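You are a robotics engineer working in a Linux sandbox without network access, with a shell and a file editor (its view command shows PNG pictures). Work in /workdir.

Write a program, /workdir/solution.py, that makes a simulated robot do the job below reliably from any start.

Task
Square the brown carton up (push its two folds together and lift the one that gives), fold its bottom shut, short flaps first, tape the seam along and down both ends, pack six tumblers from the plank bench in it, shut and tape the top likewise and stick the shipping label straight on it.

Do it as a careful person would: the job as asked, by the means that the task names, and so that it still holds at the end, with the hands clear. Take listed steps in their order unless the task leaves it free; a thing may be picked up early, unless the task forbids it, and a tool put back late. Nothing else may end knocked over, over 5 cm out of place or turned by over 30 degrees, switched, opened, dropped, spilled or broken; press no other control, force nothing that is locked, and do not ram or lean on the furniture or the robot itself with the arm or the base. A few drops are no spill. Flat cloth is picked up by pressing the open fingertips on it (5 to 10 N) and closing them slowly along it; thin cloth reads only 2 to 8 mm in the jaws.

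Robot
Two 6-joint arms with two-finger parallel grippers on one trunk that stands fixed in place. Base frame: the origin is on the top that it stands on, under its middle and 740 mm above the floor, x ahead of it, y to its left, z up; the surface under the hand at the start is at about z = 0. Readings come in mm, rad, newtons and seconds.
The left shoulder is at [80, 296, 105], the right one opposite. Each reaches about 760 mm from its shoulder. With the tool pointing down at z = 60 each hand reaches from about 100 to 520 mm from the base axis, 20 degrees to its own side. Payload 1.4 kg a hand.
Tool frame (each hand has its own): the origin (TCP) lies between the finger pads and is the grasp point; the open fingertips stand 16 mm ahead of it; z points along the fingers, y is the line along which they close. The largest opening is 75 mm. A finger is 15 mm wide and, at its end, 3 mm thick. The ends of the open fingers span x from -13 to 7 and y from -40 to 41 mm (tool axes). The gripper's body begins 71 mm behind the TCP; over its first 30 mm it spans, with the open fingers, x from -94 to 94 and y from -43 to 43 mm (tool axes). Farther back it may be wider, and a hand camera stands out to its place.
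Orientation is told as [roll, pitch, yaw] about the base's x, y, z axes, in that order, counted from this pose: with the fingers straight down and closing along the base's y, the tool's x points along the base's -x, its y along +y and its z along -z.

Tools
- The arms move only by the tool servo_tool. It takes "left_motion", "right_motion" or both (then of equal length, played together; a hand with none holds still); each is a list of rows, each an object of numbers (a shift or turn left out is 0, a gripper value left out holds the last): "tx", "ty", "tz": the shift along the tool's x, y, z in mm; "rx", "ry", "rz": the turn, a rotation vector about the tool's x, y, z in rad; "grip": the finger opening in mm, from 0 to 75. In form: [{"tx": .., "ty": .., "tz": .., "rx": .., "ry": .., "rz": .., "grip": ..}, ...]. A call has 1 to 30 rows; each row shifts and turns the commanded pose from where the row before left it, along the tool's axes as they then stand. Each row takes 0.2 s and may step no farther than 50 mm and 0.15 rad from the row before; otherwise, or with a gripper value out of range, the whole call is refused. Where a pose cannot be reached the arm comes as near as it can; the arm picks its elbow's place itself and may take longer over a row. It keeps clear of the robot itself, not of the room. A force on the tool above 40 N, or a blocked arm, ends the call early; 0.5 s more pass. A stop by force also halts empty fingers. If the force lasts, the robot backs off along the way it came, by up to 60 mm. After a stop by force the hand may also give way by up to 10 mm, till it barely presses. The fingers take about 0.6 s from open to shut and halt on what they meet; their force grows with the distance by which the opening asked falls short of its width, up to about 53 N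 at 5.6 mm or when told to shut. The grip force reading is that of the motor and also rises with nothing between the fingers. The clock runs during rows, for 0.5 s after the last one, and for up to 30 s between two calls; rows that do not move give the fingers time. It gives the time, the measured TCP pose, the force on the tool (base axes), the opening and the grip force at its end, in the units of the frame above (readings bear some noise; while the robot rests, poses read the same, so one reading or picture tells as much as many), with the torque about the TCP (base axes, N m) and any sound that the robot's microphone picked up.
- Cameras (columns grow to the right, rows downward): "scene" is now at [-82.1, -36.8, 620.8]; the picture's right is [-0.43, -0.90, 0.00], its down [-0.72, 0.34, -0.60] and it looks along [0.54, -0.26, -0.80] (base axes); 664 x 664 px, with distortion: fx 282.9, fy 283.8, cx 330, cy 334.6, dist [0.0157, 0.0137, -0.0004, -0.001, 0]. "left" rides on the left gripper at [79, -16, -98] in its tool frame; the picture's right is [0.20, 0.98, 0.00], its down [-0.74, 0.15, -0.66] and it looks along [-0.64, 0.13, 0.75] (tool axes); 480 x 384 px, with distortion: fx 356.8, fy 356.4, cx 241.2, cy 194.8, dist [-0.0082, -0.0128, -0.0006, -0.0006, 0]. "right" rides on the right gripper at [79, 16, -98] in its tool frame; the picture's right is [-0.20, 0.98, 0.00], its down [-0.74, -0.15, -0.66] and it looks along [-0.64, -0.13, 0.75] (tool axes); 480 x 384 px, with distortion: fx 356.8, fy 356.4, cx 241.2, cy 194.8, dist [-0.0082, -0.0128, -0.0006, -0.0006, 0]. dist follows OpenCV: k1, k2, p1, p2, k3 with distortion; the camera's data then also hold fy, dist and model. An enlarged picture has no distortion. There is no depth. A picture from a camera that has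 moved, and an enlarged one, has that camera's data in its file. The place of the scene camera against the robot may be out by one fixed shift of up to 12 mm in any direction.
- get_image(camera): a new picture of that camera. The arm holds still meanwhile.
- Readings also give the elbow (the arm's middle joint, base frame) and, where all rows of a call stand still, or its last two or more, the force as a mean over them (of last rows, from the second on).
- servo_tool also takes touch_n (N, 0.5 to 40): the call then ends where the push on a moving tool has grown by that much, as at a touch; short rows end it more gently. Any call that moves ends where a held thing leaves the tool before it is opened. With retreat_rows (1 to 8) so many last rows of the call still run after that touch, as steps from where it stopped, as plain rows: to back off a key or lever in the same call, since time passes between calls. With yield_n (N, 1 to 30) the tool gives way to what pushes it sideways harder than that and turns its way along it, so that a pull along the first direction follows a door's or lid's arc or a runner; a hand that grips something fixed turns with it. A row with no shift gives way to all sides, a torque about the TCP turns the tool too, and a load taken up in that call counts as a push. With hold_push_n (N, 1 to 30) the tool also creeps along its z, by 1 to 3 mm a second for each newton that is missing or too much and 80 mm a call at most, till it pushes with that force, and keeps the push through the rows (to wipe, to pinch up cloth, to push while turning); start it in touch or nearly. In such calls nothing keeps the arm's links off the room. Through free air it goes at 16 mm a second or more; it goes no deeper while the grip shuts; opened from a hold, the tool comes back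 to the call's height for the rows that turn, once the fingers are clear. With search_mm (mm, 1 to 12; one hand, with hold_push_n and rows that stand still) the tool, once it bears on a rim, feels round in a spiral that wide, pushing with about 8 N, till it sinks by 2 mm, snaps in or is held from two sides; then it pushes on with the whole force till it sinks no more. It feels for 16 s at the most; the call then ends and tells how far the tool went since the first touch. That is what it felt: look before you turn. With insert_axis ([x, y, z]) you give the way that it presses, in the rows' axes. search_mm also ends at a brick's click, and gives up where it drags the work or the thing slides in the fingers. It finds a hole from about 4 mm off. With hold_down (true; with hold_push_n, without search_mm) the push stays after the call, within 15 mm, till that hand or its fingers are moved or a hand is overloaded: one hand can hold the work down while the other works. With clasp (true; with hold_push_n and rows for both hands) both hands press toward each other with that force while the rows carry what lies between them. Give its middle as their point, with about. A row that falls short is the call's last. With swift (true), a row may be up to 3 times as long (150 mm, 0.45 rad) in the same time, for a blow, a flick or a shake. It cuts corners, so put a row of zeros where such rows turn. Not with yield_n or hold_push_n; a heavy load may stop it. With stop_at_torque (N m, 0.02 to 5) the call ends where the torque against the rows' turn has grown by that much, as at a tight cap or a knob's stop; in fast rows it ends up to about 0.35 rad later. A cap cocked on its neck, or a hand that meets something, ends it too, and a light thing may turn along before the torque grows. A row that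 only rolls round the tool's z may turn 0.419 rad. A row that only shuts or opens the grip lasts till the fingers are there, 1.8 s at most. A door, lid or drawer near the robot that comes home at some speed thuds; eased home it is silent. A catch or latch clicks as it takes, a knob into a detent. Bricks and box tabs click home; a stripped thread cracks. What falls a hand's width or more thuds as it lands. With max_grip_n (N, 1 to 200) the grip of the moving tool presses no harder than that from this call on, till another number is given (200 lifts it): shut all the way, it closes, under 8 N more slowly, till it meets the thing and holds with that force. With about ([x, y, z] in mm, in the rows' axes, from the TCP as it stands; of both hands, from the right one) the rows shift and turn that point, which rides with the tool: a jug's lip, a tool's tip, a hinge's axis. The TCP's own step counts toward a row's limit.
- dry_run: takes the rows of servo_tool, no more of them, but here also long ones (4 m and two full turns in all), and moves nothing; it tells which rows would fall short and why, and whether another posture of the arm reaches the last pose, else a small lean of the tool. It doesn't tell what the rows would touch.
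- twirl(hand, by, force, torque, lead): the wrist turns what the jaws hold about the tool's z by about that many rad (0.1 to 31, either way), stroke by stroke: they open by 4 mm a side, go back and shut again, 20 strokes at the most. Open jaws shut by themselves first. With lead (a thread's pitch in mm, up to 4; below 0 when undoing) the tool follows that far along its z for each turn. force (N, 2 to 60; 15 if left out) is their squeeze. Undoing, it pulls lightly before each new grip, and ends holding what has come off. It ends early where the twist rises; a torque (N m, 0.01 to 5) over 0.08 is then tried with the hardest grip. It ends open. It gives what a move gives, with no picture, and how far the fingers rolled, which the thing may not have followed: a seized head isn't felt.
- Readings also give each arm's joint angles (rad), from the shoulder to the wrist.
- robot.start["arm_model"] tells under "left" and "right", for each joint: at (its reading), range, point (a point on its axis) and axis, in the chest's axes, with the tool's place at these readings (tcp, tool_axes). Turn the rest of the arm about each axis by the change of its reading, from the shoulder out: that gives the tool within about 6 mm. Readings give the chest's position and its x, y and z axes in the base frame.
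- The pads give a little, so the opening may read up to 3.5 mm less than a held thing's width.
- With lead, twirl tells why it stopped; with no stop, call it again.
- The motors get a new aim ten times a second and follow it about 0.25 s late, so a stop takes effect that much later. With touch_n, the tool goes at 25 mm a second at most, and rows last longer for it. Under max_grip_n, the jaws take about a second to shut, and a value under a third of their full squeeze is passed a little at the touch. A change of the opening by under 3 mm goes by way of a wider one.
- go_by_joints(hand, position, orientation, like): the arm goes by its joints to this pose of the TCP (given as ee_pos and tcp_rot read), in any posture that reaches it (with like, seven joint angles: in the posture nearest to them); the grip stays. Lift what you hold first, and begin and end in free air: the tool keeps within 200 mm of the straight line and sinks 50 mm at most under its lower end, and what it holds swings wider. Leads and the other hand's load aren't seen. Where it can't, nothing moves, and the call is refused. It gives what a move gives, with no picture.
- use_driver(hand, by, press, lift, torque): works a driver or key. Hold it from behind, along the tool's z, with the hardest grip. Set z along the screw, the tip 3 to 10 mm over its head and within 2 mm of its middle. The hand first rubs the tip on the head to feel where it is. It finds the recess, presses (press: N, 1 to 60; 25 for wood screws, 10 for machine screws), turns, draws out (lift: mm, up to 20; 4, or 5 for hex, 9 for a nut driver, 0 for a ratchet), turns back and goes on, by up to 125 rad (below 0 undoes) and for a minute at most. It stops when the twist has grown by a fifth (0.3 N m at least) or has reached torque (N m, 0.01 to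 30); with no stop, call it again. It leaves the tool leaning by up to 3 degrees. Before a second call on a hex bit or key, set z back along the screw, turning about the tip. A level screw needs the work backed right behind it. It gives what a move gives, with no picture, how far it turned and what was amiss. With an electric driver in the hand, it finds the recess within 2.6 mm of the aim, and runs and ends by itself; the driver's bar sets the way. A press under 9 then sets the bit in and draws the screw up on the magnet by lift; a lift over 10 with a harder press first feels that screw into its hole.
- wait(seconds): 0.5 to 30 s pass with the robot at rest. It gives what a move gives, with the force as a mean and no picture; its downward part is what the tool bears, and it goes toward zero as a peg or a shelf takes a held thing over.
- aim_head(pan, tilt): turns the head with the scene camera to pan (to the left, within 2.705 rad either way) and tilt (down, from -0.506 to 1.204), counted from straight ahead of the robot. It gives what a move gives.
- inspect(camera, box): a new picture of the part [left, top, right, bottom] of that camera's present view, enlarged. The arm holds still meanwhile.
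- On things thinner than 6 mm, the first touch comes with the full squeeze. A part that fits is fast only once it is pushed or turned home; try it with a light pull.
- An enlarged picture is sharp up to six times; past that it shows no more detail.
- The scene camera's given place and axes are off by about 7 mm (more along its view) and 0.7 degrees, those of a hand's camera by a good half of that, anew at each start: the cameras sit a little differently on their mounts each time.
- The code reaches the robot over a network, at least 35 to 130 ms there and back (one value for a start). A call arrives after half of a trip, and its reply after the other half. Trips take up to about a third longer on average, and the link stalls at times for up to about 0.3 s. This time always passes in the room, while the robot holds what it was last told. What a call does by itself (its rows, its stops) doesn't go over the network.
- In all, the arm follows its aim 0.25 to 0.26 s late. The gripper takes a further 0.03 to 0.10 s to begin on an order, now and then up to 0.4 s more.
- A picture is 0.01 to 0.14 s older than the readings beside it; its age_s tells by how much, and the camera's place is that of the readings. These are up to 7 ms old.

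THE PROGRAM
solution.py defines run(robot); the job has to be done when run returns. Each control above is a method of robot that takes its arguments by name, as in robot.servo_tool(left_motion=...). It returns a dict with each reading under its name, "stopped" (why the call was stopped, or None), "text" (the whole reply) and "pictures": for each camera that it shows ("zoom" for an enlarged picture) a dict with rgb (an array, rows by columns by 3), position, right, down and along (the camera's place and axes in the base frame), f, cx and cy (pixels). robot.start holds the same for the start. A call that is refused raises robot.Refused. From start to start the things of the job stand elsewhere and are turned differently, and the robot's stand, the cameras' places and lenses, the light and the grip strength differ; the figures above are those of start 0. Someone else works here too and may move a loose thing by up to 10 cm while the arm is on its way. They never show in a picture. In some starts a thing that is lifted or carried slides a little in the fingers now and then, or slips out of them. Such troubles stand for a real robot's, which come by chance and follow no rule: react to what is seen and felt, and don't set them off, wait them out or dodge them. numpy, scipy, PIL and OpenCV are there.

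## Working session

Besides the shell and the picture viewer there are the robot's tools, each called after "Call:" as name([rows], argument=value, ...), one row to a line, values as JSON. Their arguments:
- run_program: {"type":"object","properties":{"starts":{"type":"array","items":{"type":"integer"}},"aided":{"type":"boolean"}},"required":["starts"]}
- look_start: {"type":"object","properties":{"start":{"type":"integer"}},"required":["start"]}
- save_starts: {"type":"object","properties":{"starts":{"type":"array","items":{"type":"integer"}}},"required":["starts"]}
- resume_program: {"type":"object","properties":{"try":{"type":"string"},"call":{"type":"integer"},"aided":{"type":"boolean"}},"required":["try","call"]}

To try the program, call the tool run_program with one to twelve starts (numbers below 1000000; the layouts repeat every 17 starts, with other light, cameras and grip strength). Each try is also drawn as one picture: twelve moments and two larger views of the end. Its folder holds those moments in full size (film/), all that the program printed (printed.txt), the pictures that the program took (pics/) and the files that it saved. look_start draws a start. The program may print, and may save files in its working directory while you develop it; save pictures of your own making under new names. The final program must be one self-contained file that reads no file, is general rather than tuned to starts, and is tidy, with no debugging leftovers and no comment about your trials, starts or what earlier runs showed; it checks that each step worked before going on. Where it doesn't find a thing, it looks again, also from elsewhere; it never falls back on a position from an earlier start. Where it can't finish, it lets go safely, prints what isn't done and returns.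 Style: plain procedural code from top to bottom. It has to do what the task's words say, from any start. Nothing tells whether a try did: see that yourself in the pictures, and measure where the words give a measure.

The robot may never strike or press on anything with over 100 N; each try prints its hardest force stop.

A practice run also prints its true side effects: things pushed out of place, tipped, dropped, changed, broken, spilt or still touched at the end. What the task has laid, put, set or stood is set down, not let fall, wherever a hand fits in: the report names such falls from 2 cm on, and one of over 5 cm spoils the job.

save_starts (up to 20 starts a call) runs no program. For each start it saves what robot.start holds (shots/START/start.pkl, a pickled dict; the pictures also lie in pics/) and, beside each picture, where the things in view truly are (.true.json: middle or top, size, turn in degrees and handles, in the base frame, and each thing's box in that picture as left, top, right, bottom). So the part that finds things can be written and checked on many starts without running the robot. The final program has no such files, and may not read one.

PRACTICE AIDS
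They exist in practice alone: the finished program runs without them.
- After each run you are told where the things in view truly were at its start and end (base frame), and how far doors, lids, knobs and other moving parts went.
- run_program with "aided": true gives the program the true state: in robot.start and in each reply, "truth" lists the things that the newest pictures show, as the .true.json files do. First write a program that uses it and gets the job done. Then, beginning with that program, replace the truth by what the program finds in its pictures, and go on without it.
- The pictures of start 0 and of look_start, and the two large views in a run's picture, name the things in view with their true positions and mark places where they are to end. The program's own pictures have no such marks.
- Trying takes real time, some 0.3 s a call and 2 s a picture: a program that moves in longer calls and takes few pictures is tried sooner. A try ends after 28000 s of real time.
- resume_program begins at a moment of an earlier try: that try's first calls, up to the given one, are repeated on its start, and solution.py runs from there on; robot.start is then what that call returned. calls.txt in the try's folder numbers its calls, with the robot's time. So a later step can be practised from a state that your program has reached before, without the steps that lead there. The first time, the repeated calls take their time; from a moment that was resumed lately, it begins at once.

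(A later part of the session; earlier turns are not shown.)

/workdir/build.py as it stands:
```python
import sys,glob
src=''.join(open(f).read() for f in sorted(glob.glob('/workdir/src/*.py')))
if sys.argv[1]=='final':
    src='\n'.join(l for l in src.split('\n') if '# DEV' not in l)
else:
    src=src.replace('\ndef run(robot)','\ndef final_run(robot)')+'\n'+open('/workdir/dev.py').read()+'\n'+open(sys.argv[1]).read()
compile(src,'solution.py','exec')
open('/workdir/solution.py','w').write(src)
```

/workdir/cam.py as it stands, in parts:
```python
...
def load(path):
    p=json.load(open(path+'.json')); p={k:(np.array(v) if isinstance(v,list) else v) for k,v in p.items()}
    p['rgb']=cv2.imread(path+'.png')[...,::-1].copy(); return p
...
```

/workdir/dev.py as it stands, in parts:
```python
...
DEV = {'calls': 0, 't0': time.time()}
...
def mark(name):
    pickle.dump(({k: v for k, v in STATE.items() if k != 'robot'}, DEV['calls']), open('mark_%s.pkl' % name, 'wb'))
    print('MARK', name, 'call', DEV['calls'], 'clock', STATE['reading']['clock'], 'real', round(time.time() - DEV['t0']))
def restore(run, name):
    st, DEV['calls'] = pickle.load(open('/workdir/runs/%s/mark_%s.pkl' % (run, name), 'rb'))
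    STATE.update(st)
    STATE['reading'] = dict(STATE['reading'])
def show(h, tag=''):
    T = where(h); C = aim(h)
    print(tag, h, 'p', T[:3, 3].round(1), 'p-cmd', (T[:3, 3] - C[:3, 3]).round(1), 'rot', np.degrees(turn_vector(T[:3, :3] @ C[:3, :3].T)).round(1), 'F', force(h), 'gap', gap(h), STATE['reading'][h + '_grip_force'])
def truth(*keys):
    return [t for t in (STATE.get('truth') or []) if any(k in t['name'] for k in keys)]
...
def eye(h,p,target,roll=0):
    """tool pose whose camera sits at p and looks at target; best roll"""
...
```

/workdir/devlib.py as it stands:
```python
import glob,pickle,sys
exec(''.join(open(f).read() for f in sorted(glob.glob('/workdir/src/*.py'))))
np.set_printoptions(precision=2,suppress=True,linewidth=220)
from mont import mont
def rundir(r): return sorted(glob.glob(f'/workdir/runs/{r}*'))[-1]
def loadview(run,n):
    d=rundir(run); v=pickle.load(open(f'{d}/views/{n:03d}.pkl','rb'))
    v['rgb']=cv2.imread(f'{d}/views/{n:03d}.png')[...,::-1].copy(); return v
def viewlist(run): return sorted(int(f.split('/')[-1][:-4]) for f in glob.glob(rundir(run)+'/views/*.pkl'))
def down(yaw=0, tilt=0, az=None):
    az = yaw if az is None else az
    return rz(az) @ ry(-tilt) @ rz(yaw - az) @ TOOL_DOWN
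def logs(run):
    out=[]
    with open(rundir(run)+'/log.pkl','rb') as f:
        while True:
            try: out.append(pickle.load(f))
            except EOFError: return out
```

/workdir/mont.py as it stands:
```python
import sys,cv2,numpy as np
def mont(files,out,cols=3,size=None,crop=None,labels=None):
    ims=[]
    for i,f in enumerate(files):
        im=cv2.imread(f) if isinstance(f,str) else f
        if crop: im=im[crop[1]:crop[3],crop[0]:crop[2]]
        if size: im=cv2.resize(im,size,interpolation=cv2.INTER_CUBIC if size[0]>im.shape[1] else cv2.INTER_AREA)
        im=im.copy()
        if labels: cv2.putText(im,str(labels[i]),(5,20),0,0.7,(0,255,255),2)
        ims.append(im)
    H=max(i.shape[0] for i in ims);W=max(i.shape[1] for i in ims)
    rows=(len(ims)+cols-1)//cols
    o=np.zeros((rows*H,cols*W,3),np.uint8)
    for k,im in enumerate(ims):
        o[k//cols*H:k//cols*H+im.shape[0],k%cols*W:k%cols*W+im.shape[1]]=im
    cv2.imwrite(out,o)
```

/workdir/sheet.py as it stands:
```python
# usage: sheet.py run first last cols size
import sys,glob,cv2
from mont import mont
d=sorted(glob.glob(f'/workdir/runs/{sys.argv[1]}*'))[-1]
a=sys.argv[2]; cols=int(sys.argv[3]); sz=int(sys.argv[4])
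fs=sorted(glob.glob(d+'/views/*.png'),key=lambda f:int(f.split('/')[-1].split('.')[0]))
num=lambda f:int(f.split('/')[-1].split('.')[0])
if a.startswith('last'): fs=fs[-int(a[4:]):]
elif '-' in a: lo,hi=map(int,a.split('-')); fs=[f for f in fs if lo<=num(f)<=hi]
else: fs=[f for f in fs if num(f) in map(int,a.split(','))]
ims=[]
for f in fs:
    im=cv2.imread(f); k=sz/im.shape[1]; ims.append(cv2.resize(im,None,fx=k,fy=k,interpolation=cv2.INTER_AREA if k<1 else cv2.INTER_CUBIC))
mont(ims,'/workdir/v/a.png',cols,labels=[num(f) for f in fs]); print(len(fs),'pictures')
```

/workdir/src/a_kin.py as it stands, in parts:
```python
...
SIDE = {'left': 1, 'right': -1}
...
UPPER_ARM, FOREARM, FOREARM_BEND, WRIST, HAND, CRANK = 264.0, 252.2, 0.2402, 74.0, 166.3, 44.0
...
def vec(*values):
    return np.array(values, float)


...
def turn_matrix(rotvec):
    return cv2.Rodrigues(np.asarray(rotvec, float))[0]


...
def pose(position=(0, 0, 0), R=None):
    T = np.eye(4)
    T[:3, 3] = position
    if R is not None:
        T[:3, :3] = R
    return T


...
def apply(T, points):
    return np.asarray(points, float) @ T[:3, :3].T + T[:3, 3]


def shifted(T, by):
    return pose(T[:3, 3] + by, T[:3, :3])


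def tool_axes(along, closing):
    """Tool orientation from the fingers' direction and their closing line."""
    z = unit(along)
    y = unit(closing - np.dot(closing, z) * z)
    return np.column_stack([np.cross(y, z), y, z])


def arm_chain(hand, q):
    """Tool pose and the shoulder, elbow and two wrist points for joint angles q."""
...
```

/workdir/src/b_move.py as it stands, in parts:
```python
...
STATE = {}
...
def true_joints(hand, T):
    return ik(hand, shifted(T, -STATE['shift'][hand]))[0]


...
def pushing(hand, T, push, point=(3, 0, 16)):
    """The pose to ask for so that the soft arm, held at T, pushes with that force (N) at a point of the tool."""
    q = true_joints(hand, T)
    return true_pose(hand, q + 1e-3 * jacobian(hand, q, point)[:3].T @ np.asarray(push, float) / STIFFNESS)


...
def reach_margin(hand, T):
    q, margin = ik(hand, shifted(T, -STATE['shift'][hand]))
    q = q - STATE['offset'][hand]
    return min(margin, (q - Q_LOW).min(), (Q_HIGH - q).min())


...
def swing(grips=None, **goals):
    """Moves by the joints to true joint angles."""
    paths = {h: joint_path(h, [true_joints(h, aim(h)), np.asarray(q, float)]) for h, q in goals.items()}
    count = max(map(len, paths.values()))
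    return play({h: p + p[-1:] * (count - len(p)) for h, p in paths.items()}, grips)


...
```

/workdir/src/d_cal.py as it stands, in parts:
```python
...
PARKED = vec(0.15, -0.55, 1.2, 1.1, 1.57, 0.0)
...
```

View /workdir/v/a.png

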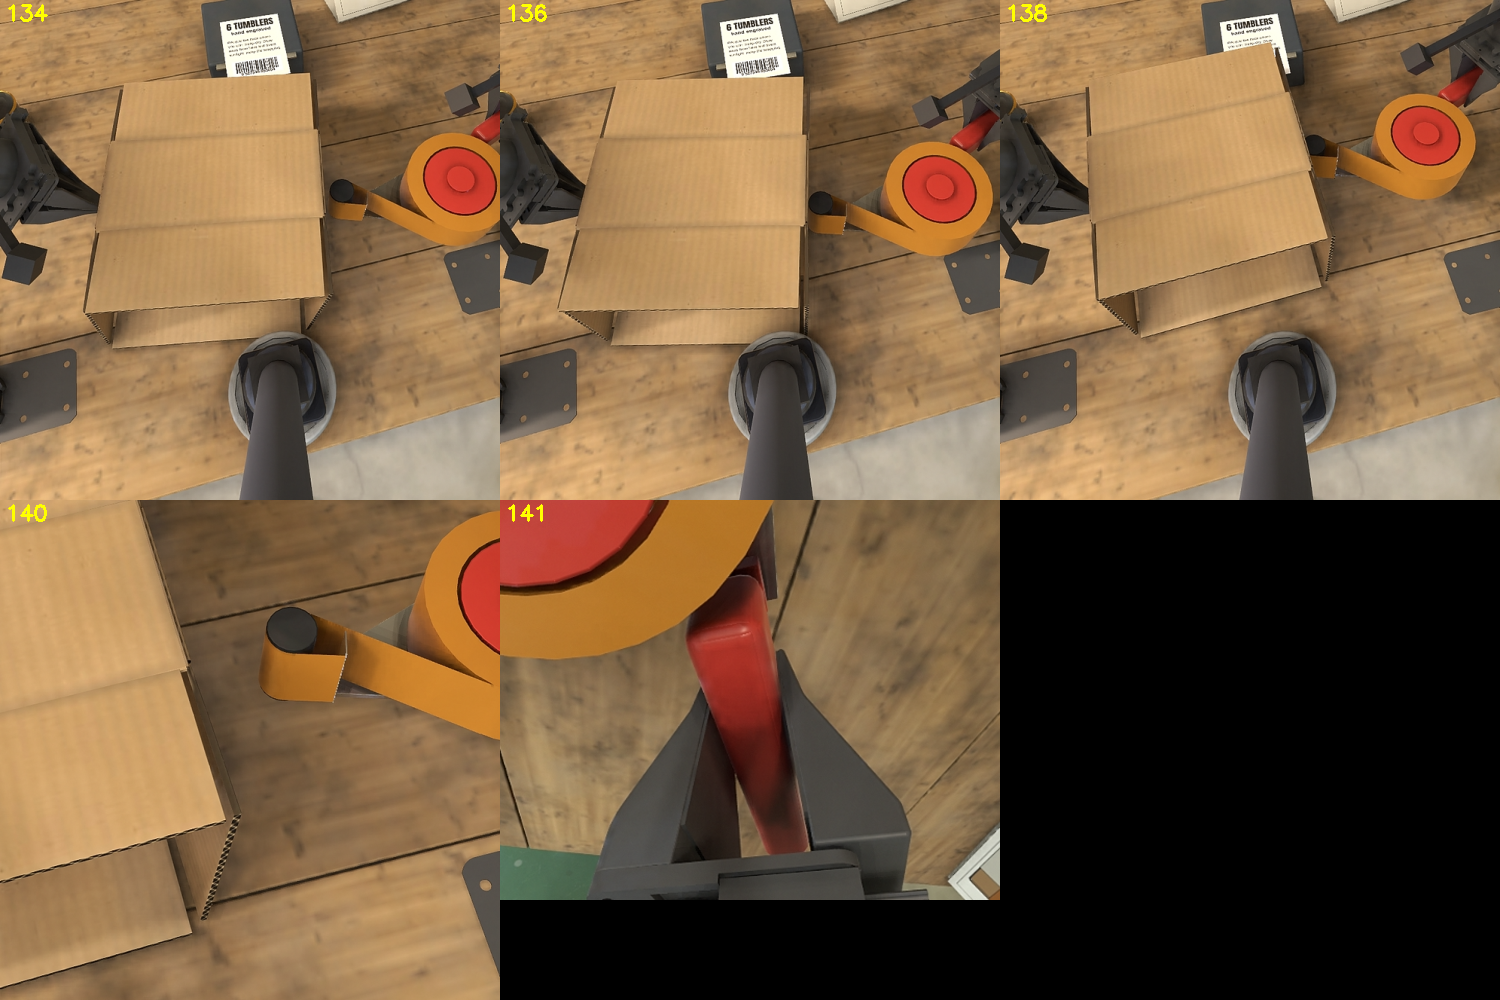

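```bash
cd /workdir; cat > src/b_room.py <<'EOF'


# ---------------------------------------------------------------- room to move

TIP = vec(3, 0, 16)


def hand_points(hand, opening):
    """Points on the outline of a gripper and its camera, in the tool's frame."""
    points = []
    for s in (1, -1):
        for x, z, thick in ((7, 16, 2), (-4, 16, 2), (7, -15, 7), (-35, -15, 7), (7, -40, 18), (-62, -42, 18),
                            (-92, -58, 27), (-45, -58, 27), (7, -58, 27)):
            points += [(x, s * opening / 2, z), (x, s * min(opening / 2 + thick, 56), z)]
        points += [(x, s * 43, z) for x in (-92, -45, 5) for z in (-70, -95)]
    points += [(-CRANK + 30 * np.cos(a), 30 * np.sin(a), z) for a in np.arange(8) * np.pi / 4 for z in (-120, -155, -190)]
    side = -16 * SIDE[hand]
    points += [vec(90, side, -116) + 18 * s * axis for s in (1, -1) for axis in np.eye(3)]
    return np.array(points + [(x, side / 2, -123) for x in (10, 35, 60)], float)


def line_distance(points, a, b):
    share = np.clip((points - a) @ (b - a) / ((b - a) @ (b - a)), 0, 1)
    return np.linalg.norm(points - a - share[:, None] * (b - a), axis=1).min()


def room(hand, T, outline):
    """The least of a pose's margins, in mm: to the bench, to the robot's own body and (scaled) to the joints' limits."""
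    margin = 100 * reach_margin(hand, T)
    if margin < 0:
        return margin
    shoulder, elbow, knuckle, wrist = arm_chain(hand, true_joints(hand, T))[1] + STATE['shift'][hand]
    points = apply(T, outline)
    body = points[outline[:, 2] < -30]
    arm = np.vstack([np.linspace(shoulder, elbow, 6), np.linspace(elbow, knuckle, 6), [wrist]])
    foot = vec(60, 300 * SIDE[hand], 0)
    return min(margin, body[:, 2].min() - 5, min(knuckle[2], wrist[2]) - 45,
               line_distance(points, foot, foot + 110 * Z) - 72, line_distance(points, shoulder, elbow) - 57,
               line_distance(points, 0 * Z, 600 * Z) - 32, line_distance(points, 0 * Z, 30 * Z) - 55,
               line_distance(arm, 0 * Z, 600 * Z) - 62)
EOF
cat > t.py <<'EOF'
from devlib import *
import pickle,time
STATE.update(pickle.load(open('runs/020_start2/mark_end.pkl','rb'))[0])
rad=np.radians
def box_path(c0,c1,axis,angle,half0,n=8):
    out=[]
    for s in np.linspace(0,1,n+1):
        R=turn_matrix(axis*angle*s); h=np.abs(R[2])@half0
        out.append(pose([*(c0+(c1-c0)*s),h+(15 if 0<s<1 else 0)],R))
    return out
def best_clasp(h,path,half,g=50):
    s=SIDE[h]; res=[]; ol=hand_points(h,g)
    for gam in rad([10,20,30,40]):
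        for phi in rad(np.arange(-120,121,15)):
            for flip in (1,-1):
                al=vec(np.sin(gam)*np.sin(phi),-s*np.cos(gam),-np.sin(gam)*np.cos(phi))
                R=tool_axes(al,flip*np.cross(al,Y)); G=pose(vec(0,s*half,0)-R@TIP,R)
                Ts=[P@G for P in path]+[shifted(P@G,s*25*Y) for P in (path[0],path[-1])]
                m=99
                for T in Ts:
                    m=min(m,room(h,T,ol))
                    if m<0: break
                res.append((round(m),round(np.degrees(gam)),round(np.degrees(phi)),flip))
    return sorted(res)[::-1][:4]
t=time.time()
for c0,c1 in (((165,40),(190,0)),((165,0),(190,0)),((165,-30),(190,-30))):
  for name,ang,half0,half in (('flip1',90,vec(116,104,74),104),('2a+',90,vec(104,74,100),74),('2a-',-90,vec(104,74,100),74),('2b+',90,vec(100,74,104),74)):
    path=box_path(vec(*c0),vec(*c1),Y,rad(ang),half0)
    print(c0,name,[best_clasp(h,path,half)[:2] for h in SIDE])
print(time.time()-t)
EOF
python3 t.py
```

```text
(165, 40) flip1 [[(0, 10, 105, 1), (-1, 10, 105, -1)], [(0, 40, -75, -1), (0, 20, 30, -1)]]
(165, 40) 2a+ [[(0, 10, 15, 1), (-2, 30, -75, -1)], [(19, 40, 45, -1), (12, 30, 45, -1)]]
(165, 40) 2a- [[(0, 20, 15, 1), (0, 10, 15, 1)], [(28, 40, -60, -1), (22, 40, -45, -1)]]
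(165, 40) 2b+ [[(-1, 40, -60, -1), (-1, 30, 45, 1)], [(20, 40, 45, -1), (13, 30, 45, -1)]]
(165, 0) flip1 [[(-1, 10, -75, 1), (-2, 40, -75, -1)], [(0, 40, -30, -1), (0, 10, -15, 1)]]
(165, 0) 2a+ [[(1, 30, 45, 1), (1, 30, 30, 1)], [(7, 40, 45, -1), (6, 30, 30, -1)]]
(165, 0) 2a- [[(0, 40, -75, -1), (0, 10, -30, 1)], [(22, 40, -45, -1), (9, 30, -45, -1)]]
(165, 0) 2b+ [[(2, 30, 45, 1), (0, 40, -75, -1)], [(8, 30, 30, -1), (7, 40, 45, -1)]]
(165, -30) flip1 [[(0, 30, 30, 1), (0, 20, -60, 1)], [(0, 40, 45, 1), (0, 40, 0, -1)]]
(165, -30) 2a+ [[(15, 30, 45, 1), (13, 30, 30, 1)], [(0, 10, 0, 1), (0, 10, -90, 1)]]
(165, -30) 2a- [[(16, 40, -45, 1), (16, 40, -60, 1)], [(9, 40, -45, -1), (1, 30, -45, -1)]]
(165, -30) 2b+ [[(17, 30, 45, 1), (13, 30, 30, 1)], [(0, 40, 30, -1), (0, 40, -60, -1)]]
8.109795808792114
```

```bash
cd /workdir; python3 - <<'EOF'
import re
s=open('t.py').read()
s=s.replace("if m<0: break","if m<-25: break").replace("rad([10,20,30,40])","rad([20,30,40,48])").replace("np.arange(-120,121,15)","np.arange(-90,91,15)")
s=s.replace("(((165,40),(190,0)),((165,0),(190,0)),((165,-30),(190,-30)))","(((165,-8),(190,-8)),((200,-8),(200,-8)),((240,-8),(240,-8)))")
open('t.py','w').write(s)
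EOF
python3 t.py; python3 -c "
import pickle,numpy as np
s=pickle.load(open('/workdir/runs/020_start2/mark_end.pkl','rb'))[0]; print(s['offset'],s['shift'])"
```

```text
(165, -8) flip1 [[(-6, 30, 60, 1), (-8, 30, 30, 1)], [(-2, 40, 60, -1), (-9, 40, 45, -1)]]
(165, -8) 2a+ [[(5, 30, 45, 1), (4, 30, 30, 1)], [(4, 40, 45, -1), (3, 40, 60, -1)]]
(165, -8) 2a- [[(7, 48, -60, 1), (6, 48, -45, 1)], [(22, 40, -45, -1), (15, 48, -45, -1)]]
(165, -8) 2b+ [[(6, 30, 45, 1), (3, 30, 30, 1)], [(5, 20, 30, -1), (4, 40, 45, -1)]]
(200, -8) flip1 [[(1, 48, 45, 1), (-2, 48, 60, 1)], [(-9, 48, 45, -1), (-9, 40, 45, -1)]]
(200, -8) 2a+ [[(23, 40, 45, 1), (13, 30, 45, 1)], [(13, 40, 45, -1), (12, 48, 60, -1)]]
(200, -8) 2a- [[(23, 40, -45, 1), (15, 30, -45, 1)], [(14, 40, -45, -1), (13, 48, -30, -1)]]
(200, -8) 2b+ [[(23, 40, 45, 1), (15, 30, 45, 1)], [(14, 40, 45, -1), (13, 48, 60, -1)]]
(240, -8) flip1 [[(2, 30, 45, 1), (-1, 48, 60, 1)], [(0, 30, 45, 1), (-2, 48, 60, -1)]]
(240, -8) 2a+ [[(17, 40, 45, 1), (14, 48, 60, 1)], [(13, 30, 45, -1), (10, 48, 60, -1)]]
(240, -8) 2a- [[(19, 40, -45, 1), (16, 48, -30, 1)], [(14, 30, -45, -1), (11, 48, -30, -1)]]
(240, -8) 2b+ [[(19, 40, 45, 1), (16, 48, 60, 1)], [(14, 30, 45, -1), (11, 48, 60, -1)]]
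10.505695343017578
{'left': array([ 0.00427181,  0.00220487, -0.01212618,  0.13462555,  0.02478846,
       -0.01877263]), 'right': array([ 0.0035189 , -0.00510127, -0.01786608,  0.00278502,  0.01381919,
       -0.01761499])} {'left': array([28.20557848, -3.27594042, -7.07912217]), 'right': array([-5.08842077,  2.69259047, -3.36004307])}
```

```bash
cd /workdir; cat > t.py <<'EOF'
from devlib import *
import pickle,time
STATE.update(pickle.load(open('runs/020_start2/mark_end.pkl','rb'))[0])
for h in SIDE: STATE['offset'][h]=np.zeros(6); STATE['shift'][h]=np.zeros(3)
rad=np.radians
h='right'; s=-1; ol=hand_points(h,40)
phis=np.arange(-180,180,20)
print('phi   ',' '.join('%7d'%p for p in phis))
for x in (160,200,250):
  for half in (104,74):
    for z in (74,117,150):
        row=[]
        for phi in rad(phis):
            c=vec(np.cos(phi),0,np.sin(phi)); best=(-99,0)
            for gam in rad(np.arange(-45,46,7.5)):
                al=-s*Y*np.cos(gam)+np.sin(gam)*vec(np.sin(phi),0,-np.cos(phi))
                R=tool_axes(al,c); T=pose(vec(x,s*half,z)-R@TIP,R)
                best=max(best,(round(room(h,T,ol)),round(np.degrees(gam))))
            row.append('%3d/%3d'%best if best[0]>0 else '   .   ')
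        print(x,'%3d %3d'%(half,z),' '.join(row))
EOF
python3 t.py
```

```text
phi       -180    -160    -140    -120    -100     -80     -60     -40     -20       0      20      40      60      80     100     120     140     160
160 104  74   6/-22   9/-30   5/-38    .       .      5/ 30  16/ 45  15/ 45   7/ 45   4/ 45    .       .       .       .       .     19/-38  27/-45  13/-45
160 104 117  15/-45  19/-15  15/-30   5/-38    .       .      4/ 30  15/ 45  13/ 45   5/ 30   6/ 38    .       .       .       .      2/-38  24/-45  27/-45
160 104 150  34/-45  21/ -7  17/-30  12/-30   2/-38    .      3/ 15  10/ 30  17/ 38  10/ 38  12/ 30  11/ 38    .       .       .       .     18/-38  36/-45
160  74  74  23/-30  22/-38  15/-38   7/-45    .     15/ 30  15/ 45    .       .       .       .       .       .       .     10/-30  30/-38  39/-45  30/-45
160  74 117  32/-45  26/-22  23/-30  14/-38    .       .      9/ 38    .       .       .       .       .       .       .      4/-15  24/-38  41/-45  39/-45
160  74 150  46/-45  36/-45  34/-30  26/-38  10/-45    .      2/ 38    .       .       .       .       .       .       .      9/ -7  18/-30  35/-38  50/-45
200 104  74  40/-30  32/-45  20/-45    .       .     10/ 15  13/ 38  27/ 45  24/ 38  23/ 38  13/ 45    .       .       .       .     21/-22  41/-38  50/-45
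200 104 117  47/-45  40/-30  31/-45  17/-45    .      2/  7  18/ 15  28/ 30  30/ 30  28/ 30  22/ 30  14/ 45    .       .       .     10/-15  31/-30  47/-38
200 104 150  56/-45  49/-45  44/-38  30/-45   2/-45    .      4/ 15  20/ 15  31/ 30  31/ 22  28/ 30  24/ 38   6/ 30   4/  0   3/  0   8/-15  27/-22  46/-30
200  74  74  51/-45  42/-45  24/-45   4/-45    .     12/ 22  17/ 45   8/ 45    .       .       .       .       .       .      8/-22  24/-30  47/-45  62/-45
200  74 117  59/-45  49/-38  41/-45  19/-45    .      1/ 22  12/ 30   8/ 45    .       .       .      4/ 38    .       .      8/ -7  24/-30  42/-38  59/-38
200  74 150  67/-45  62/-45  53/-45  32/-45   5/-45    .      7/ 30   8/ 45    .       .       .      8/ 30  11/ 45   8/  0  10/  0  16/-22  36/-30  56/-38
250 104  74  71/-45  47/-45  23/-45    .       .      4/  7   6/ 30  26/ 45  28/ 45  29/ 38  24/ 38   9/ 45    .       .      1/ -7  13/-15  37/-30  58/-38
250 104 117  72/-38  64/-45  40/-45  15/-45    .       .     15/ 15  33/ 22  35/ 30  36/ 22  34/ 30  24/ 45  13/  7  14/  7   2/  0   7/-15  28/-22  46/-30
250 104 150  62/-38  77/-45  53/-45  28/-45    .       .      5/  7  20/ 15  35/ 30  36/ 22  36/ 22  31/ 38  17/ 15  14/  7   6/  7   4/ -7  17/-15  40/-30
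250  74  74  73/-45  50/-45  27/-45   3/-45    .      4/ 15  13/ 38  17/ 45   9/ 45   6/ 38   9/ 30   9/ 45    .       .      4/ -7  19/-30  44/-38  66/-45
250  74 117  78/-38  66/-45  43/-45  18/-45    .      4/ 15  11/ 22  17/ 45   9/ 45   6/ 38   9/ 30  16/ 30  15/  7   6/ 15   7/  0  18/-22  36/-30  59/-38
250  74 150  75/-38  79/-45  56/-45  31/-45   3/-45   5/  7  11/ 22  16/ 38   9/ 45   6/ 38   9/ 30  17/ 30  18/  7  18/  7  16/  7  15/  0  30/-30  48/-30
```

```bash
cd /workdir; cat > src/f_turn.py <<'EOF'


# ---------------------------------------------------------------- turning the carton over

def fingers_at(tip, R, point=TIP):
    return pose(np.asarray(tip, float) - R @ point, R)


def clasp_path(hand, spots, turns, inward, opening):
    """Poses that keep both fingertips on a wall while it turns, with the hand leaning where the arm has most room."""
    outline = hand_points(hand, opening)
    knots = [0, len(spots) // 2, len(spots) - 1]

    def at(k, first, lean):
        closing = turn_matrix(turns[k] - first * turns[-1]) @ np.cross(inward, Z)
        along = np.cos(lean) * inward + np.sin(lean) * np.cross(inward, closing)
        return fingers_at(spots[k], tool_axes(along, closing))

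    options = []
    for first in np.linspace(0.3, 0.7, 7):
        best = [max((min(room(hand, shifted(at(k, first, lean), -back * inward), outline) for back in (0, 15)), lean)
                    for lean in np.radians([15, 22, 30, 37, 43])) for k in knots]
        options.append((min(best)[0], first, [lean for _, lean in best]))
    margin, first, leans = max(options)
    print('clasp', hand, round(margin), first, np.degrees(leans))  # DEV
    return [at(k, first, np.interp(k, knots, leans)) for k in range(len(spots))]


def roll_over(start, end, axis, half, outline, angle, opening=45):
    """Clasps two opposite walls and turns the carton by a quarter about the line between the hands."""
    shares = np.r_[0, np.linspace(0, 1, 9), 1]
    turns = [axis * angle * share for share in shares]
    centres = []
    for k, (share, turn) in enumerate(zip(shares, turns)):
        low = -(outline @ turn_matrix(turn).T)[:, 2].min()
        centres.append(vec(*(start + share * (end - start)), low + (0 if k == 0 else -2 if k == len(shares) - 1 else 18)))
    inward = {h: -SIDE[h] * axis for h in SIDE}
    paths = {h: clasp_path(h, [c - half * inward[h] for c in centres], turns, inward[h], opening) for h in SIDE}
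    ready = {h: shifted(paths[h][0], -18 * inward[h]) for h in SIDE}
    goto({h: opening for h in SIDE}, **{h: shifted(ready[h], 90 * Z) for h in SIDE})
    move(**ready)
    held = {h: [pushing(h, T, 6 * inward[h] - 0.5 * Z * -1) for T in paths[h]] for h in SIDE}
    move(step=6, **{h: held[h][0] for h in SIDE})
    snap()  # DEV
    move(step=12, turn=0.07, **{h: held[h][1:6] for h in SIDE})
    snap(); show('left'); show('right')  # DEV
    move(step=12, turn=0.07, **{h: held[h][6:] for h in SIDE})
    snap()  # DEV
    free = {h: shifted(paths[h][-1], -15 * inward[h]) for h in SIDE}
    move(step=8, **free)
    move(**{h: shifted(free[h], 60 * Z) for h in SIDE})
EOF
cat > t.py <<'EOF'
from devlib import *
import pickle,time
STATE.update(pickle.load(open('runs/020_start2/mark_end.pkl','rb'))[0])
rad=np.radians
exec(open('dev.py').read().split('def run')[0].split('def down')[0].split('def show')[0]) if 0 else None
def goto(g=None,**p):
    print('goto',{h:round(room(h,T,hand_points(h,45))) for h,T in p.items()})
def move(step=0,turn=0,**p):
    print('move',{h:[round(room(h,U,hand_points(h,45))) for U in (T if isinstance(T,list) else [T])] for h,T in p.items()})
snap=lambda:0; show=lambda h:0
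a=rad(80); axis=vec(np.cos(a),np.sin(a),0); fw=np.cross(axis,Z)
ol=np.array([s*116*fw+t*74*Z for s in (1,-1) for t in (1,-1)])
roll_over(vec(180,40),vec(190,0),axis,104,ol,np.pi/2)
EOF
python3 t.py
```

```text
clasp left 1 0.43333333333333335 [30. 43. 15.]
clasp right -37 0.7 [43. 30. 43.]Traceback (most recent call last):
  File "/workdir/t.py", line 13, in <module>
    roll_over(vec(180,40),vec(190,0),axis,104,ol,np.pi/2)
    ~~~~~~~~~^^^^^^^^^^^^^^^^^^^^^^^^^^^^^^^^^^^^^^^^^^^^
  File "<string>", line 576, in roll_over
NameError: name 'goto' is not defined
```

```bash
cd /workdir; python3 - <<'EOF'
s=open('src/f_turn.py').read()
s=s.replace("@ np.cross(inward, Z)","@ np.cross(Z, inward)").replace("np.cross(inward, closing)","np.cross(closing, inward)").replace("6 * inward[h] - 0.5 * Z * -1","6 * inward[h] + 0.5 * Z")
open('src/f_turn.py','w').write(s)
s=open('t.py').read()
s=s.replace("snap=lambda:0; show=lambda h:0","snap=lambda:0; show=lambda h:0\nimport devlib; devlib.goto=goto; devlib.move=move; devlib.snap=snap; devlib.show=show")
s+="""
roll_over(vec(180,0),vec(190,0),Y,104,np.array([s*116*X+t*74*Z for s in (1,-1) for t in (1,-1)]),np.pi/2)
"""
open('t.py','w').write(s)
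EOF
python3 t.py
```

```text
clasp left -10 0.5 [43. 43. 30.]
clasp right 7 0.43333333333333335 [30. 43. 43.]
goto {'left': 20, 'right': 16}
move {'left': [-10], 'right': [4]}
move {'left': [-5], 'right': [10]}
move {'left': [2, 31, 44, 51, 36], 'right': [21, 31, 39, 45, 50]}
move {'left': [22, 10, 0, -7, 2], 'right': [49, 45, 37, 22, 26]}
move {'left': [-8], 'right': [10]}
move {'left': [-32], 'right': [-8]}
clasp left 0 0.43333333333333335 [37. 43. 37.]
clasp right 6 0.5 [43. 43. 22.]
goto {'left': 19, 'right': 22}
move {'left': [-2], 'right': [5]}
move {'left': [13], 'right': [15]}
move {'left': [10, 11, 25, 40, 51], 'right': [22, 33, 43, 53, 63]}
move {'left': [43, 29, 17, 6, 15], 'right': [50, 38, 28, 20, 17]}
move {'left': [2], 'right': [14]}
move {'left': [-22], 'right': [-11]}
```

```bash
cd /workdir; cat > src/f_turn.py <<'EOF'


# ---------------------------------------------------------------- turning the carton over

def fingers_at(tip, R, point=TIP):
    return pose(np.asarray(tip, float) - R @ point, R)


def on_wall(spot, inward, twist, lean):
    """Both fingertips on an upright wall, their line twisted from level and the hand leaning over it."""
    closing = turn_matrix(twist) @ np.cross(Z, inward)
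    return fingers_at(spot, tool_axes(np.cos(lean) * inward + np.sin(lean) * np.cross(closing, inward), closing))


def clasp_path(hand, spots, turns, inward, opening):
    """Poses that keep both fingertips on a wall while it turns, with the hand leaning where the arm has most room."""
    outline = hand_points(hand, opening)
    knots = [0, len(spots) // 2, len(spots) - 1]
    options = []
    for first in np.linspace(0.25, 0.75, 11):
        best = [max((min(room(hand, on_wall(spots[k] - back * inward, inward, turns[k] - first * turns[-1], lean), outline)
                         for back in (-15, 12)), lean) for lean in np.radians([15, 22, 30, 37])) for k in knots]
        options.append((min(best)[0], first, [lean for _, lean in best]))
    margin, first, leans = max(options)
    print('clasp', hand, round(margin), first, np.degrees(leans))  # DEV
    return [on_wall(spot, inward, turn - first * turns[-1], np.interp(k, knots, leans))
            for k, (spot, turn) in enumerate(zip(spots, turns))]


def roll_over(start, end, axis, half, outline, angle, opening=30):
    """Clasps two opposite walls and turns the carton by a quarter about the line between the hands."""
    shares = np.r_[0, np.linspace(0, 0.82, 8), 0.82, 1]
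    lifts = np.r_[0, np.full(8, 18), 0, -3]
    centres = [vec(*(start + share * (end - start)), lift - (outline @ turn_matrix(axis * angle * share).T)[:, 2].min())
               for share, lift in zip(shares, lifts)]
    turns = [axis * angle * min(share, 0.82) for share in shares]
    inward = {h: -SIDE[h] * axis for h in SIDE}
    paths = {h: clasp_path(h, [c - half * inward[h] for c in centres], turns, inward[h], opening) for h in SIDE}
    above = {h: on_wall(centres[0] - (half + 20) * inward[h] + 110 * Z, inward[h], 0 * Z, 0.65) for h in SIDE}
    goto({h: opening for h in SIDE}, **above)
    move(**{h: shifted(paths[h][0], -12 * inward[h]) for h in SIDE})
    pushes = np.r_[np.full(len(shares) - 1, 6), 3]
    held = {h: [pushing(h, T, push * inward[h] + 0.5 * Z) for T, push in zip(paths[h], pushes)] for h in SIDE}
    move(step=6, **{h: held[h][0] for h in SIDE})
    snap()  # DEV
    move(step=12, turn=0.07, **{h: held[h][1:6] for h in SIDE})
    snap(); show('left'); show('right')  # DEV
    move(step=12, turn=0.07, **{h: held[h][6:] for h in SIDE})
    snap()  # DEV
    move(step=8, **{h: shifted(paths[h][-1], -12 * inward[h]) for h in SIDE})
    move(**{h: on_wall(centres[-1] - (half + 25) * inward[h] + 90 * Z, inward[h], 0 * Z, 0.65) for h in SIDE})
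EOF
python3 t.py
```

```text
clasp left 0 0.5 [30. 37. 30.]
clasp right -1 0.35 [30. 37. 37.]
goto {'left': -13, 'right': 32}
move {'left': [0], 'right': [8]}
move {'left': [3], 'right': [17]}
move {'left': [8, 30, 37, 38, 26], 'right': [26, 33, 37, 38, 38]}
move {'left': [14, 2, -7, 1, 12], 'right': [35, 32, 24, 21, 10]}
move {'left': [4], 'right': [-1]}
move {'left': [9], 'right': [37]}
clasp left 5 0.35 [30. 37. 37.]
clasp right 16 0.4 [37. 37. 22.]
goto {'left': 38, 'right': 37}
move {'left': [5], 'right': [17]}
move {'left': [17], 'right': [21]}
move {'left': [15, 10, 16, 28, 35], 'right': [29, 38, 42, 48, 52]}
move {'left': [34, 19, 5, 12, 17], 'right': [37, 24, 13, 21, 20]}
move {'left': [9], 'right': [16]}
move {'left': [27], 'right': [27]}
```

```bash
cd /workdir; cat >> dev.py <<'EOF'
def carry(c0,a0,c1,a1,half,z,opening=45,lean=0.65):
    def P(s,h,out=0,dz=0,F=0):
        a=a0+s*(a1-a0); inw=-SIDE[h]*vec(np.cos(a),np.sin(a),0)
        return pushing(h,on_wall(vec(*(c0+s*(c1-c0)),z+dz)-(half+out)*inw,inw,0*Z,lean),F*inw)
    print([round(room(h,P(s,h,o,dz),hand_points(h,opening))) for h in SIDE for s,o,dz in ((0,12,60),(0,12,0),(1,12,0))])
    goto({h:opening for h in SIDE},**{h:P(0,h,12,60) for h in SIDE}); move(**{h:P(0,h,12) for h in SIDE})
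    move(step=8,**{h:[P(0,h,F=5),P(0,h,0,8,5),P(1,h,0,8,5),P(1,h,F=5),P(1,h,15)] for h in SIDE})
def rect(a,b,fw=X): return np.array([s*a*fw+t*b*Z for s in (1,-1) for t in (1,-1)])
EOF
cat > e.py <<'EOF'
def experiment():
    restore('020_start2','end')
    carry(vec(180,40),rad(80),vec(190,-5),rad(90),104,74); snap()
    mark('carried')
    roll_over(vec(190,-5),vec(200,-5),Y,104,rect(116,74),np.pi/2)
    swing(left=PARKED,right=PARKED); snap(((100,150,0),(300,-150,0),(100,-150,230),(300,150,230),(100,150,230)))
    print(truth('carton'))
EOF
python3 build.py e.py
```

```text
(no output)
```

Call:
resume_program(try="020_start2", call=123, aided=true)

```text
start 2: the program ran to its end; ended at 252 s after 16 calls; force stops 0; side effects: none; picture: runs/027_start2/film.png
truly, at the start (base frame, mm): tumbler middle [269.0, 6.0, 29.0], turned -106.0 degrees; brown carton inside top [144.0, -153.0, 74.0], turned -86.0 degrees; tumbler middle [337.0, 95.0, 29.0], turned -98.0 degrees; tumbler middle [184.0, 84.0, 29.0], turned -82.0 degrees; tumbler middle [309.0, 208.0, 29.0], turned -109.0 degrees; tumbler middle [212.0, 179.0, 29.0], turned -66.0 degrees; tumbler middle [186.0, 9.0, 29.0], turned -96.0 degrees; shipping label middle [384.0, -43.0, 75.0], turned -92.0 degrees; brown carton back top flap middle [275.0, -283.0, 11.0], turned to 0.0 degrees (shut 90.0, open 0.0); carton leaflet middle [591.0, -367.0, 133.0], turned -81.0 degrees; brown carton back wall middle [194.0, -289.0, 11.0], turned to 178.0 degrees (shut 90.0, open 0.0); brown carton front top flap middle [264.0, -143.0, 2.0], turned to 0.0 degrees (shut 90.0, open 0.0); brown carton left top flap middle [258.0, -114.0, 8.0], turned to 0.0 degrees (shut 90.0, open 0.0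); label feeder middle [417.0, -45.0, 38.0], turned -92.0 degrees; red tape gun middle [173.0, -487.0, 29.0], turned 15.0 degrees; brown carton left wall middle [181.0, -120.0, 8.0], turned to 2.0 degrees (shut 90.0, open 0.0)
truly, at the end (base frame, mm): brown carton middle [124.0, -7.0, 117.0], turned -90.0 degrees; tumbler middle [378.0, 433.0, 29.0], turned -65.0 degrees; brown carton inside top [196.0, -7.0, 156.0], turned -90.0 degrees; tumbler middle [301.0, 434.0, 29.0], turned 2.0 degrees; tumbler middle [217.0, 434.0, 29.0], turned -21.0 degrees; tumbler middle [379.0, 356.0, 29.0], turned -12.0 degrees; tumbler middle [300.0, 357.0, 29.0], turned -37.0 degrees; tumbler middle [381.0, 277.0, 29.0], turned -33.0 degrees; shipping label middle [384.0, -43.0, 75.0], turned -92.0 degrees; brown carton right bottom flap middle [196.0, -108.0, 194.0], turned to 1.3 degrees (shut 90.0, open 0.0); brown carton left bottom flap middle [195.0, 94.0, 194.0], turned to 1.3 degrees (shut 90.0, open 0.0); brown carton back bottom flap middle [268.0, -7.0, 198.0], turned to -1.1 degrees (shut 90.0, open 0.0); brown carton left wall middle [195.0, 95.0, 117.0], turned to 89.6 degrees (shut 90.0, open 0.0); brown carton right wall middle [197.0, -109.0, 117.0], turned to 89.6 degrees (shut 90.0, open 0.0); brown carton front bottom flap middle [124.0, -7.0, 198.0], turned to 0.6 degrees (shut 90.0, open 0.0); brown carton back wall middle [268.0, -7.0, 117.0], turned to 90.4 degrees (shut 90.0, open 0.0)
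truly, parts that move: brown carton back top flap turns from 90 (shut) to 0 (open) degrees: 0 at the start, 0 to 0 on the way, 0 at the end; brown carton back wall turns from 90 (shut) to 0 (open) degrees: 178 at the start, 86.2 to 178 on the way, 90.4 at the end; brown carton front top flap turns from 90 (shut) to 0 (open) degrees: 0 at the start, 0 to 0 on the way, 0 at the end; brown carton left top flap turns from 90 (shut) to 0 (open) degrees: 0 at the start, 0 to 0.8 on the way, 0.8 at the end; brown carton left wall turns from 90 (shut) to 0 (open) degrees: 2 at the start, 2 to 93.8 on the way, 89.6 at the end; brown carton back bottom flap turns from 90 (shut) to 0 (open) degrees: -1.3 at the start, -1.3 to -1.1 on the way, -1.1 at the end; brown carton left bottom flap turns from 90 (shut) to 0 (open) degrees: 1.4 at the start, 1.3 to 3.9 on the way, 1.3 at the end; brown carton right top flap turns from 90 (shut) to 0 (open) degrees: -0.2 at the start, -0.2 to -0.2 on the way, -0.2 at the end
9 Kt=0.0 L=78.1 Lb=1.4 Lt=0.8 R=78.1 Rb=-1.3 Rt=-0.2
MARK carried call 127 clock 230.1 real 10
clasp left 14 0.45 [37. 37. 37.]
clasp right 14 0.45 [37. 37. 22.]
   K=94.6 Kb=-1.2 Kt=0.0 L=85.4 Lb=1.4 Lt=0.8 R=85.4 Rb=2.1 Rt=-0.2
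   C=([147,-6,85.0],-89,44) I=([167,-3,164.0],-89,None) K=93.2 L=86.8 Lb=1.4 Lt=0.8 R=86.8 Rb=1.4 Rt=-0.2
 left p [194.  115.8 150.7] p-cmd [ -6.   19.1 -25.2] rot [7.5 3.9 2.8] F [-3.3  6.4 -2.8] gap 30.9 0.1
 right p [ 199.6 -123.9  157.8] p-cmd [  1.1 -17.2 -17. ] rot [-6.6  0.5 -2.7] F [-2.7 -5.7 -2.1] gap 29.8 0.0
   C=([124,-13,110.0],-90,81) I=([188,-12,161.0],-90,None) K=86.2 L=93.8 Lb=3.9 Lt=0.8 R=93.8 Rb=1.3 Rt=-0.2
   C=([124,-7,117.0],-90,90) Fb=0.6 I=([196,-7,156.0],-90,None) K=90.4 Kb=-1.1 L=89.6 Lb=1.3 R=89.6 Rb=1.3
[{'name': 'brown carton', 'centre': [124.0, -7.0, 117.0], 'size': [200.0, 91.0, 4.0], 'yaw': -90.0, 'tilt': 90, 'foot_top_z': [71.0, 162.0]}, {'name': 'brown carton inside', 'top': [196.0, -7.0, 156.0], 'size': [188.0, 128.0], 'yaw': -90.0}, {'name': 'brown carton right bottom flap', 'centre': [196.0, -108.0, 194.0], 'handles': [[174.0, -108.0, 221.0]], 'moves': 'turns', 'axis': [-1.0, 0.0, 0.0], 'pivot': [196.0, -109.0, 158.0], 'now': 1.3, 'shut_open': [90.0, 0.0]}, {'name': 'brown carton left bottom flap', 'centre': [195.0, 94.0, 194.0], 'handles': [[217.0, 93.0, 221.0]], 'moves': 'turns', 'axis': [1.0, 0.0, 0.0], 'pivot': [195.0, 95.0, 158.0], 'now': 1.3, 'shut_open': [90.0, 0.0]}, {'name': 'brown carton back bottom flap', 'centre': [268.0, -7.0, 198.0], 'handles': [[269.0, -39.0, 225.0]], 'moves': 'turns', 'axis': [0.01, -1.0, 0.0], 'pivot': [268.0, -7.0, 162.0], 'now': -1.1, 'shut_open': [90.0, 0.0]}, {'name': 'brown carton left wall', 'centre': [195.0, 95.0, 117.0], 'moves': 'turns', 'axis': [0.0, 0.0, 1.0], 'pivot': [265.0, 93.0, 117.0], 'now': 89.6, 'shut_open': [90.0, 0.0]}, {'name': 'brown carton right wall', 'centre': [197.0, -109.0, 117.0], 'moves': 'turns', 'axis': [0.0, 0.0, 1.0], 'pivot': [126.0, -107.0, 117.0], 'now': 89.6, 'shut_open':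 [90.0, 0.0]}, {'name': 'brown carton front bottom flap', 'centre': [124.0, -7.0, 198.0], 'handles': [[124.0, 25.0, 225.0]], 'moves': 'turns', 'axis': [-0.01, 1.0, 0.0], 'pivot': [124.0, -7.0, 162.0], 'now': 0.6, 'shut_open': [90.0, 0.0]}, {'name': 'brown carton back wall', 'centre': [268.0, -7.0, 117.0], 'moves': 'turns', 'axis': [0.0, 0.0, 1.0], 'pivot': [266.0, -107.0, 117.0], 'now': 90.4, 'shut_open': [90.0, 0.0]}]
MARK end call 139 clock 251.5 real 35
```

```bash
cd /workdir; python3 sheet.py 027 last5 3 500
```

```text
5 pictures
```

View /workdir/v/a.png

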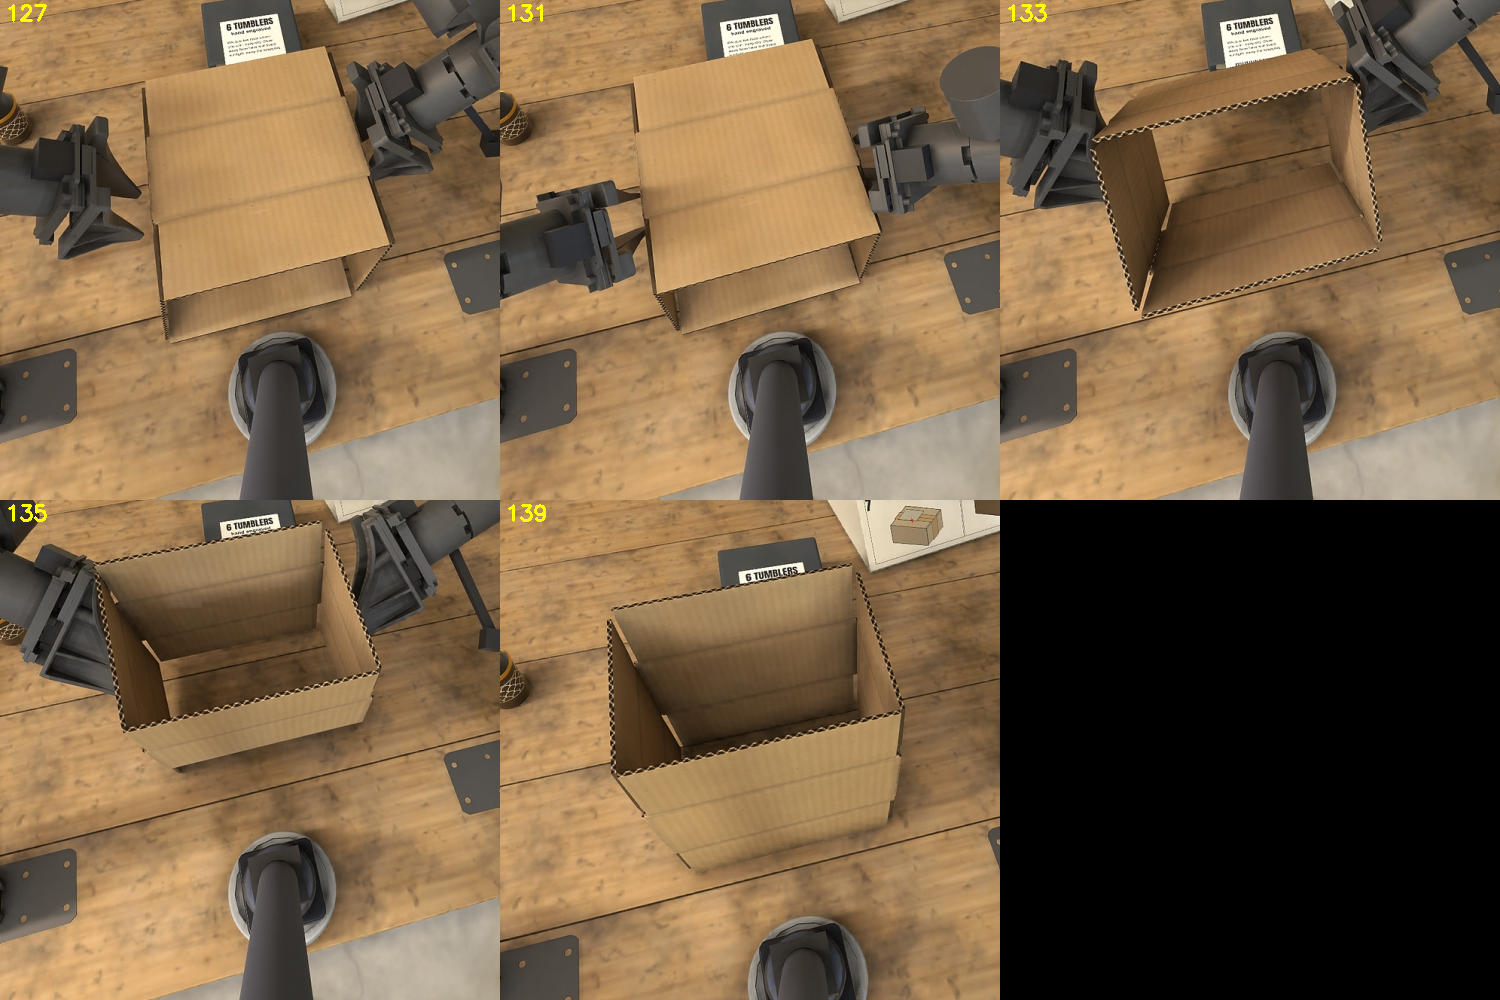

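```bash
cd /workdir
cat >> dev.py <<'EOF'
BOX=((100,150,0),(300,-150,0),(100,-150,230),(300,150,230),(100,150,230))
def flap_pose(hinge,inw,th,r,lean,F=0,lift=0):
    th=rad(th); along=np.cos(th)*Z+np.sin(th)*inw; n=np.cos(th)*inw-np.sin(th)*Z
    return on_wall(hinge+r*along-(2+lift)*n,inw,0*Z,np.pi/2-rad(lean)),F*n
EOF
cat > e.py <<'EOF'
def experiment():
    restore('027_start2','end')
    c=vec(196,-7,158); inw={h:-SIDE[h]*Y for h in SIDE}
    def P(h,th,F=4,lift=0):
        T,f=flap_pose(c-102*inw[h],inw[h],th,55,np.interp(th,[0,90],[52,30]),F,lift); return pushing(h,T,f)
    print([round(room(h,P(h,t,0),hand_points(h,20))) for h in SIDE for t in (0,45,90,135)])
    goto({h:20 for h in SIDE},**{h:P(h,0,0,30) for h in SIDE})
    def go(*a):
        move(step=10,**{h:[P(h,*p) for p in a] for h in SIDE}); snap(BOX)
    arc=lambda a,b,F:[(t,F) for t in np.linspace(a,b,int(abs(b-a)/15)+2)]
    go((0,0,5),(15,1.5),(30,3),*arc(45,90,4)); show('left'); show('right')
    go(*arc(75,15,0))
    go((40,1),*arc(60,115,4)); show('left')
    go(*arc(100,40,0))
    go((60,1),*arc(80,135,4),(140,7)); show('left'); show('right')
    go(*arc(125,60,0))
EOF
python3 build.py e.py
```

```text
(no output)
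```

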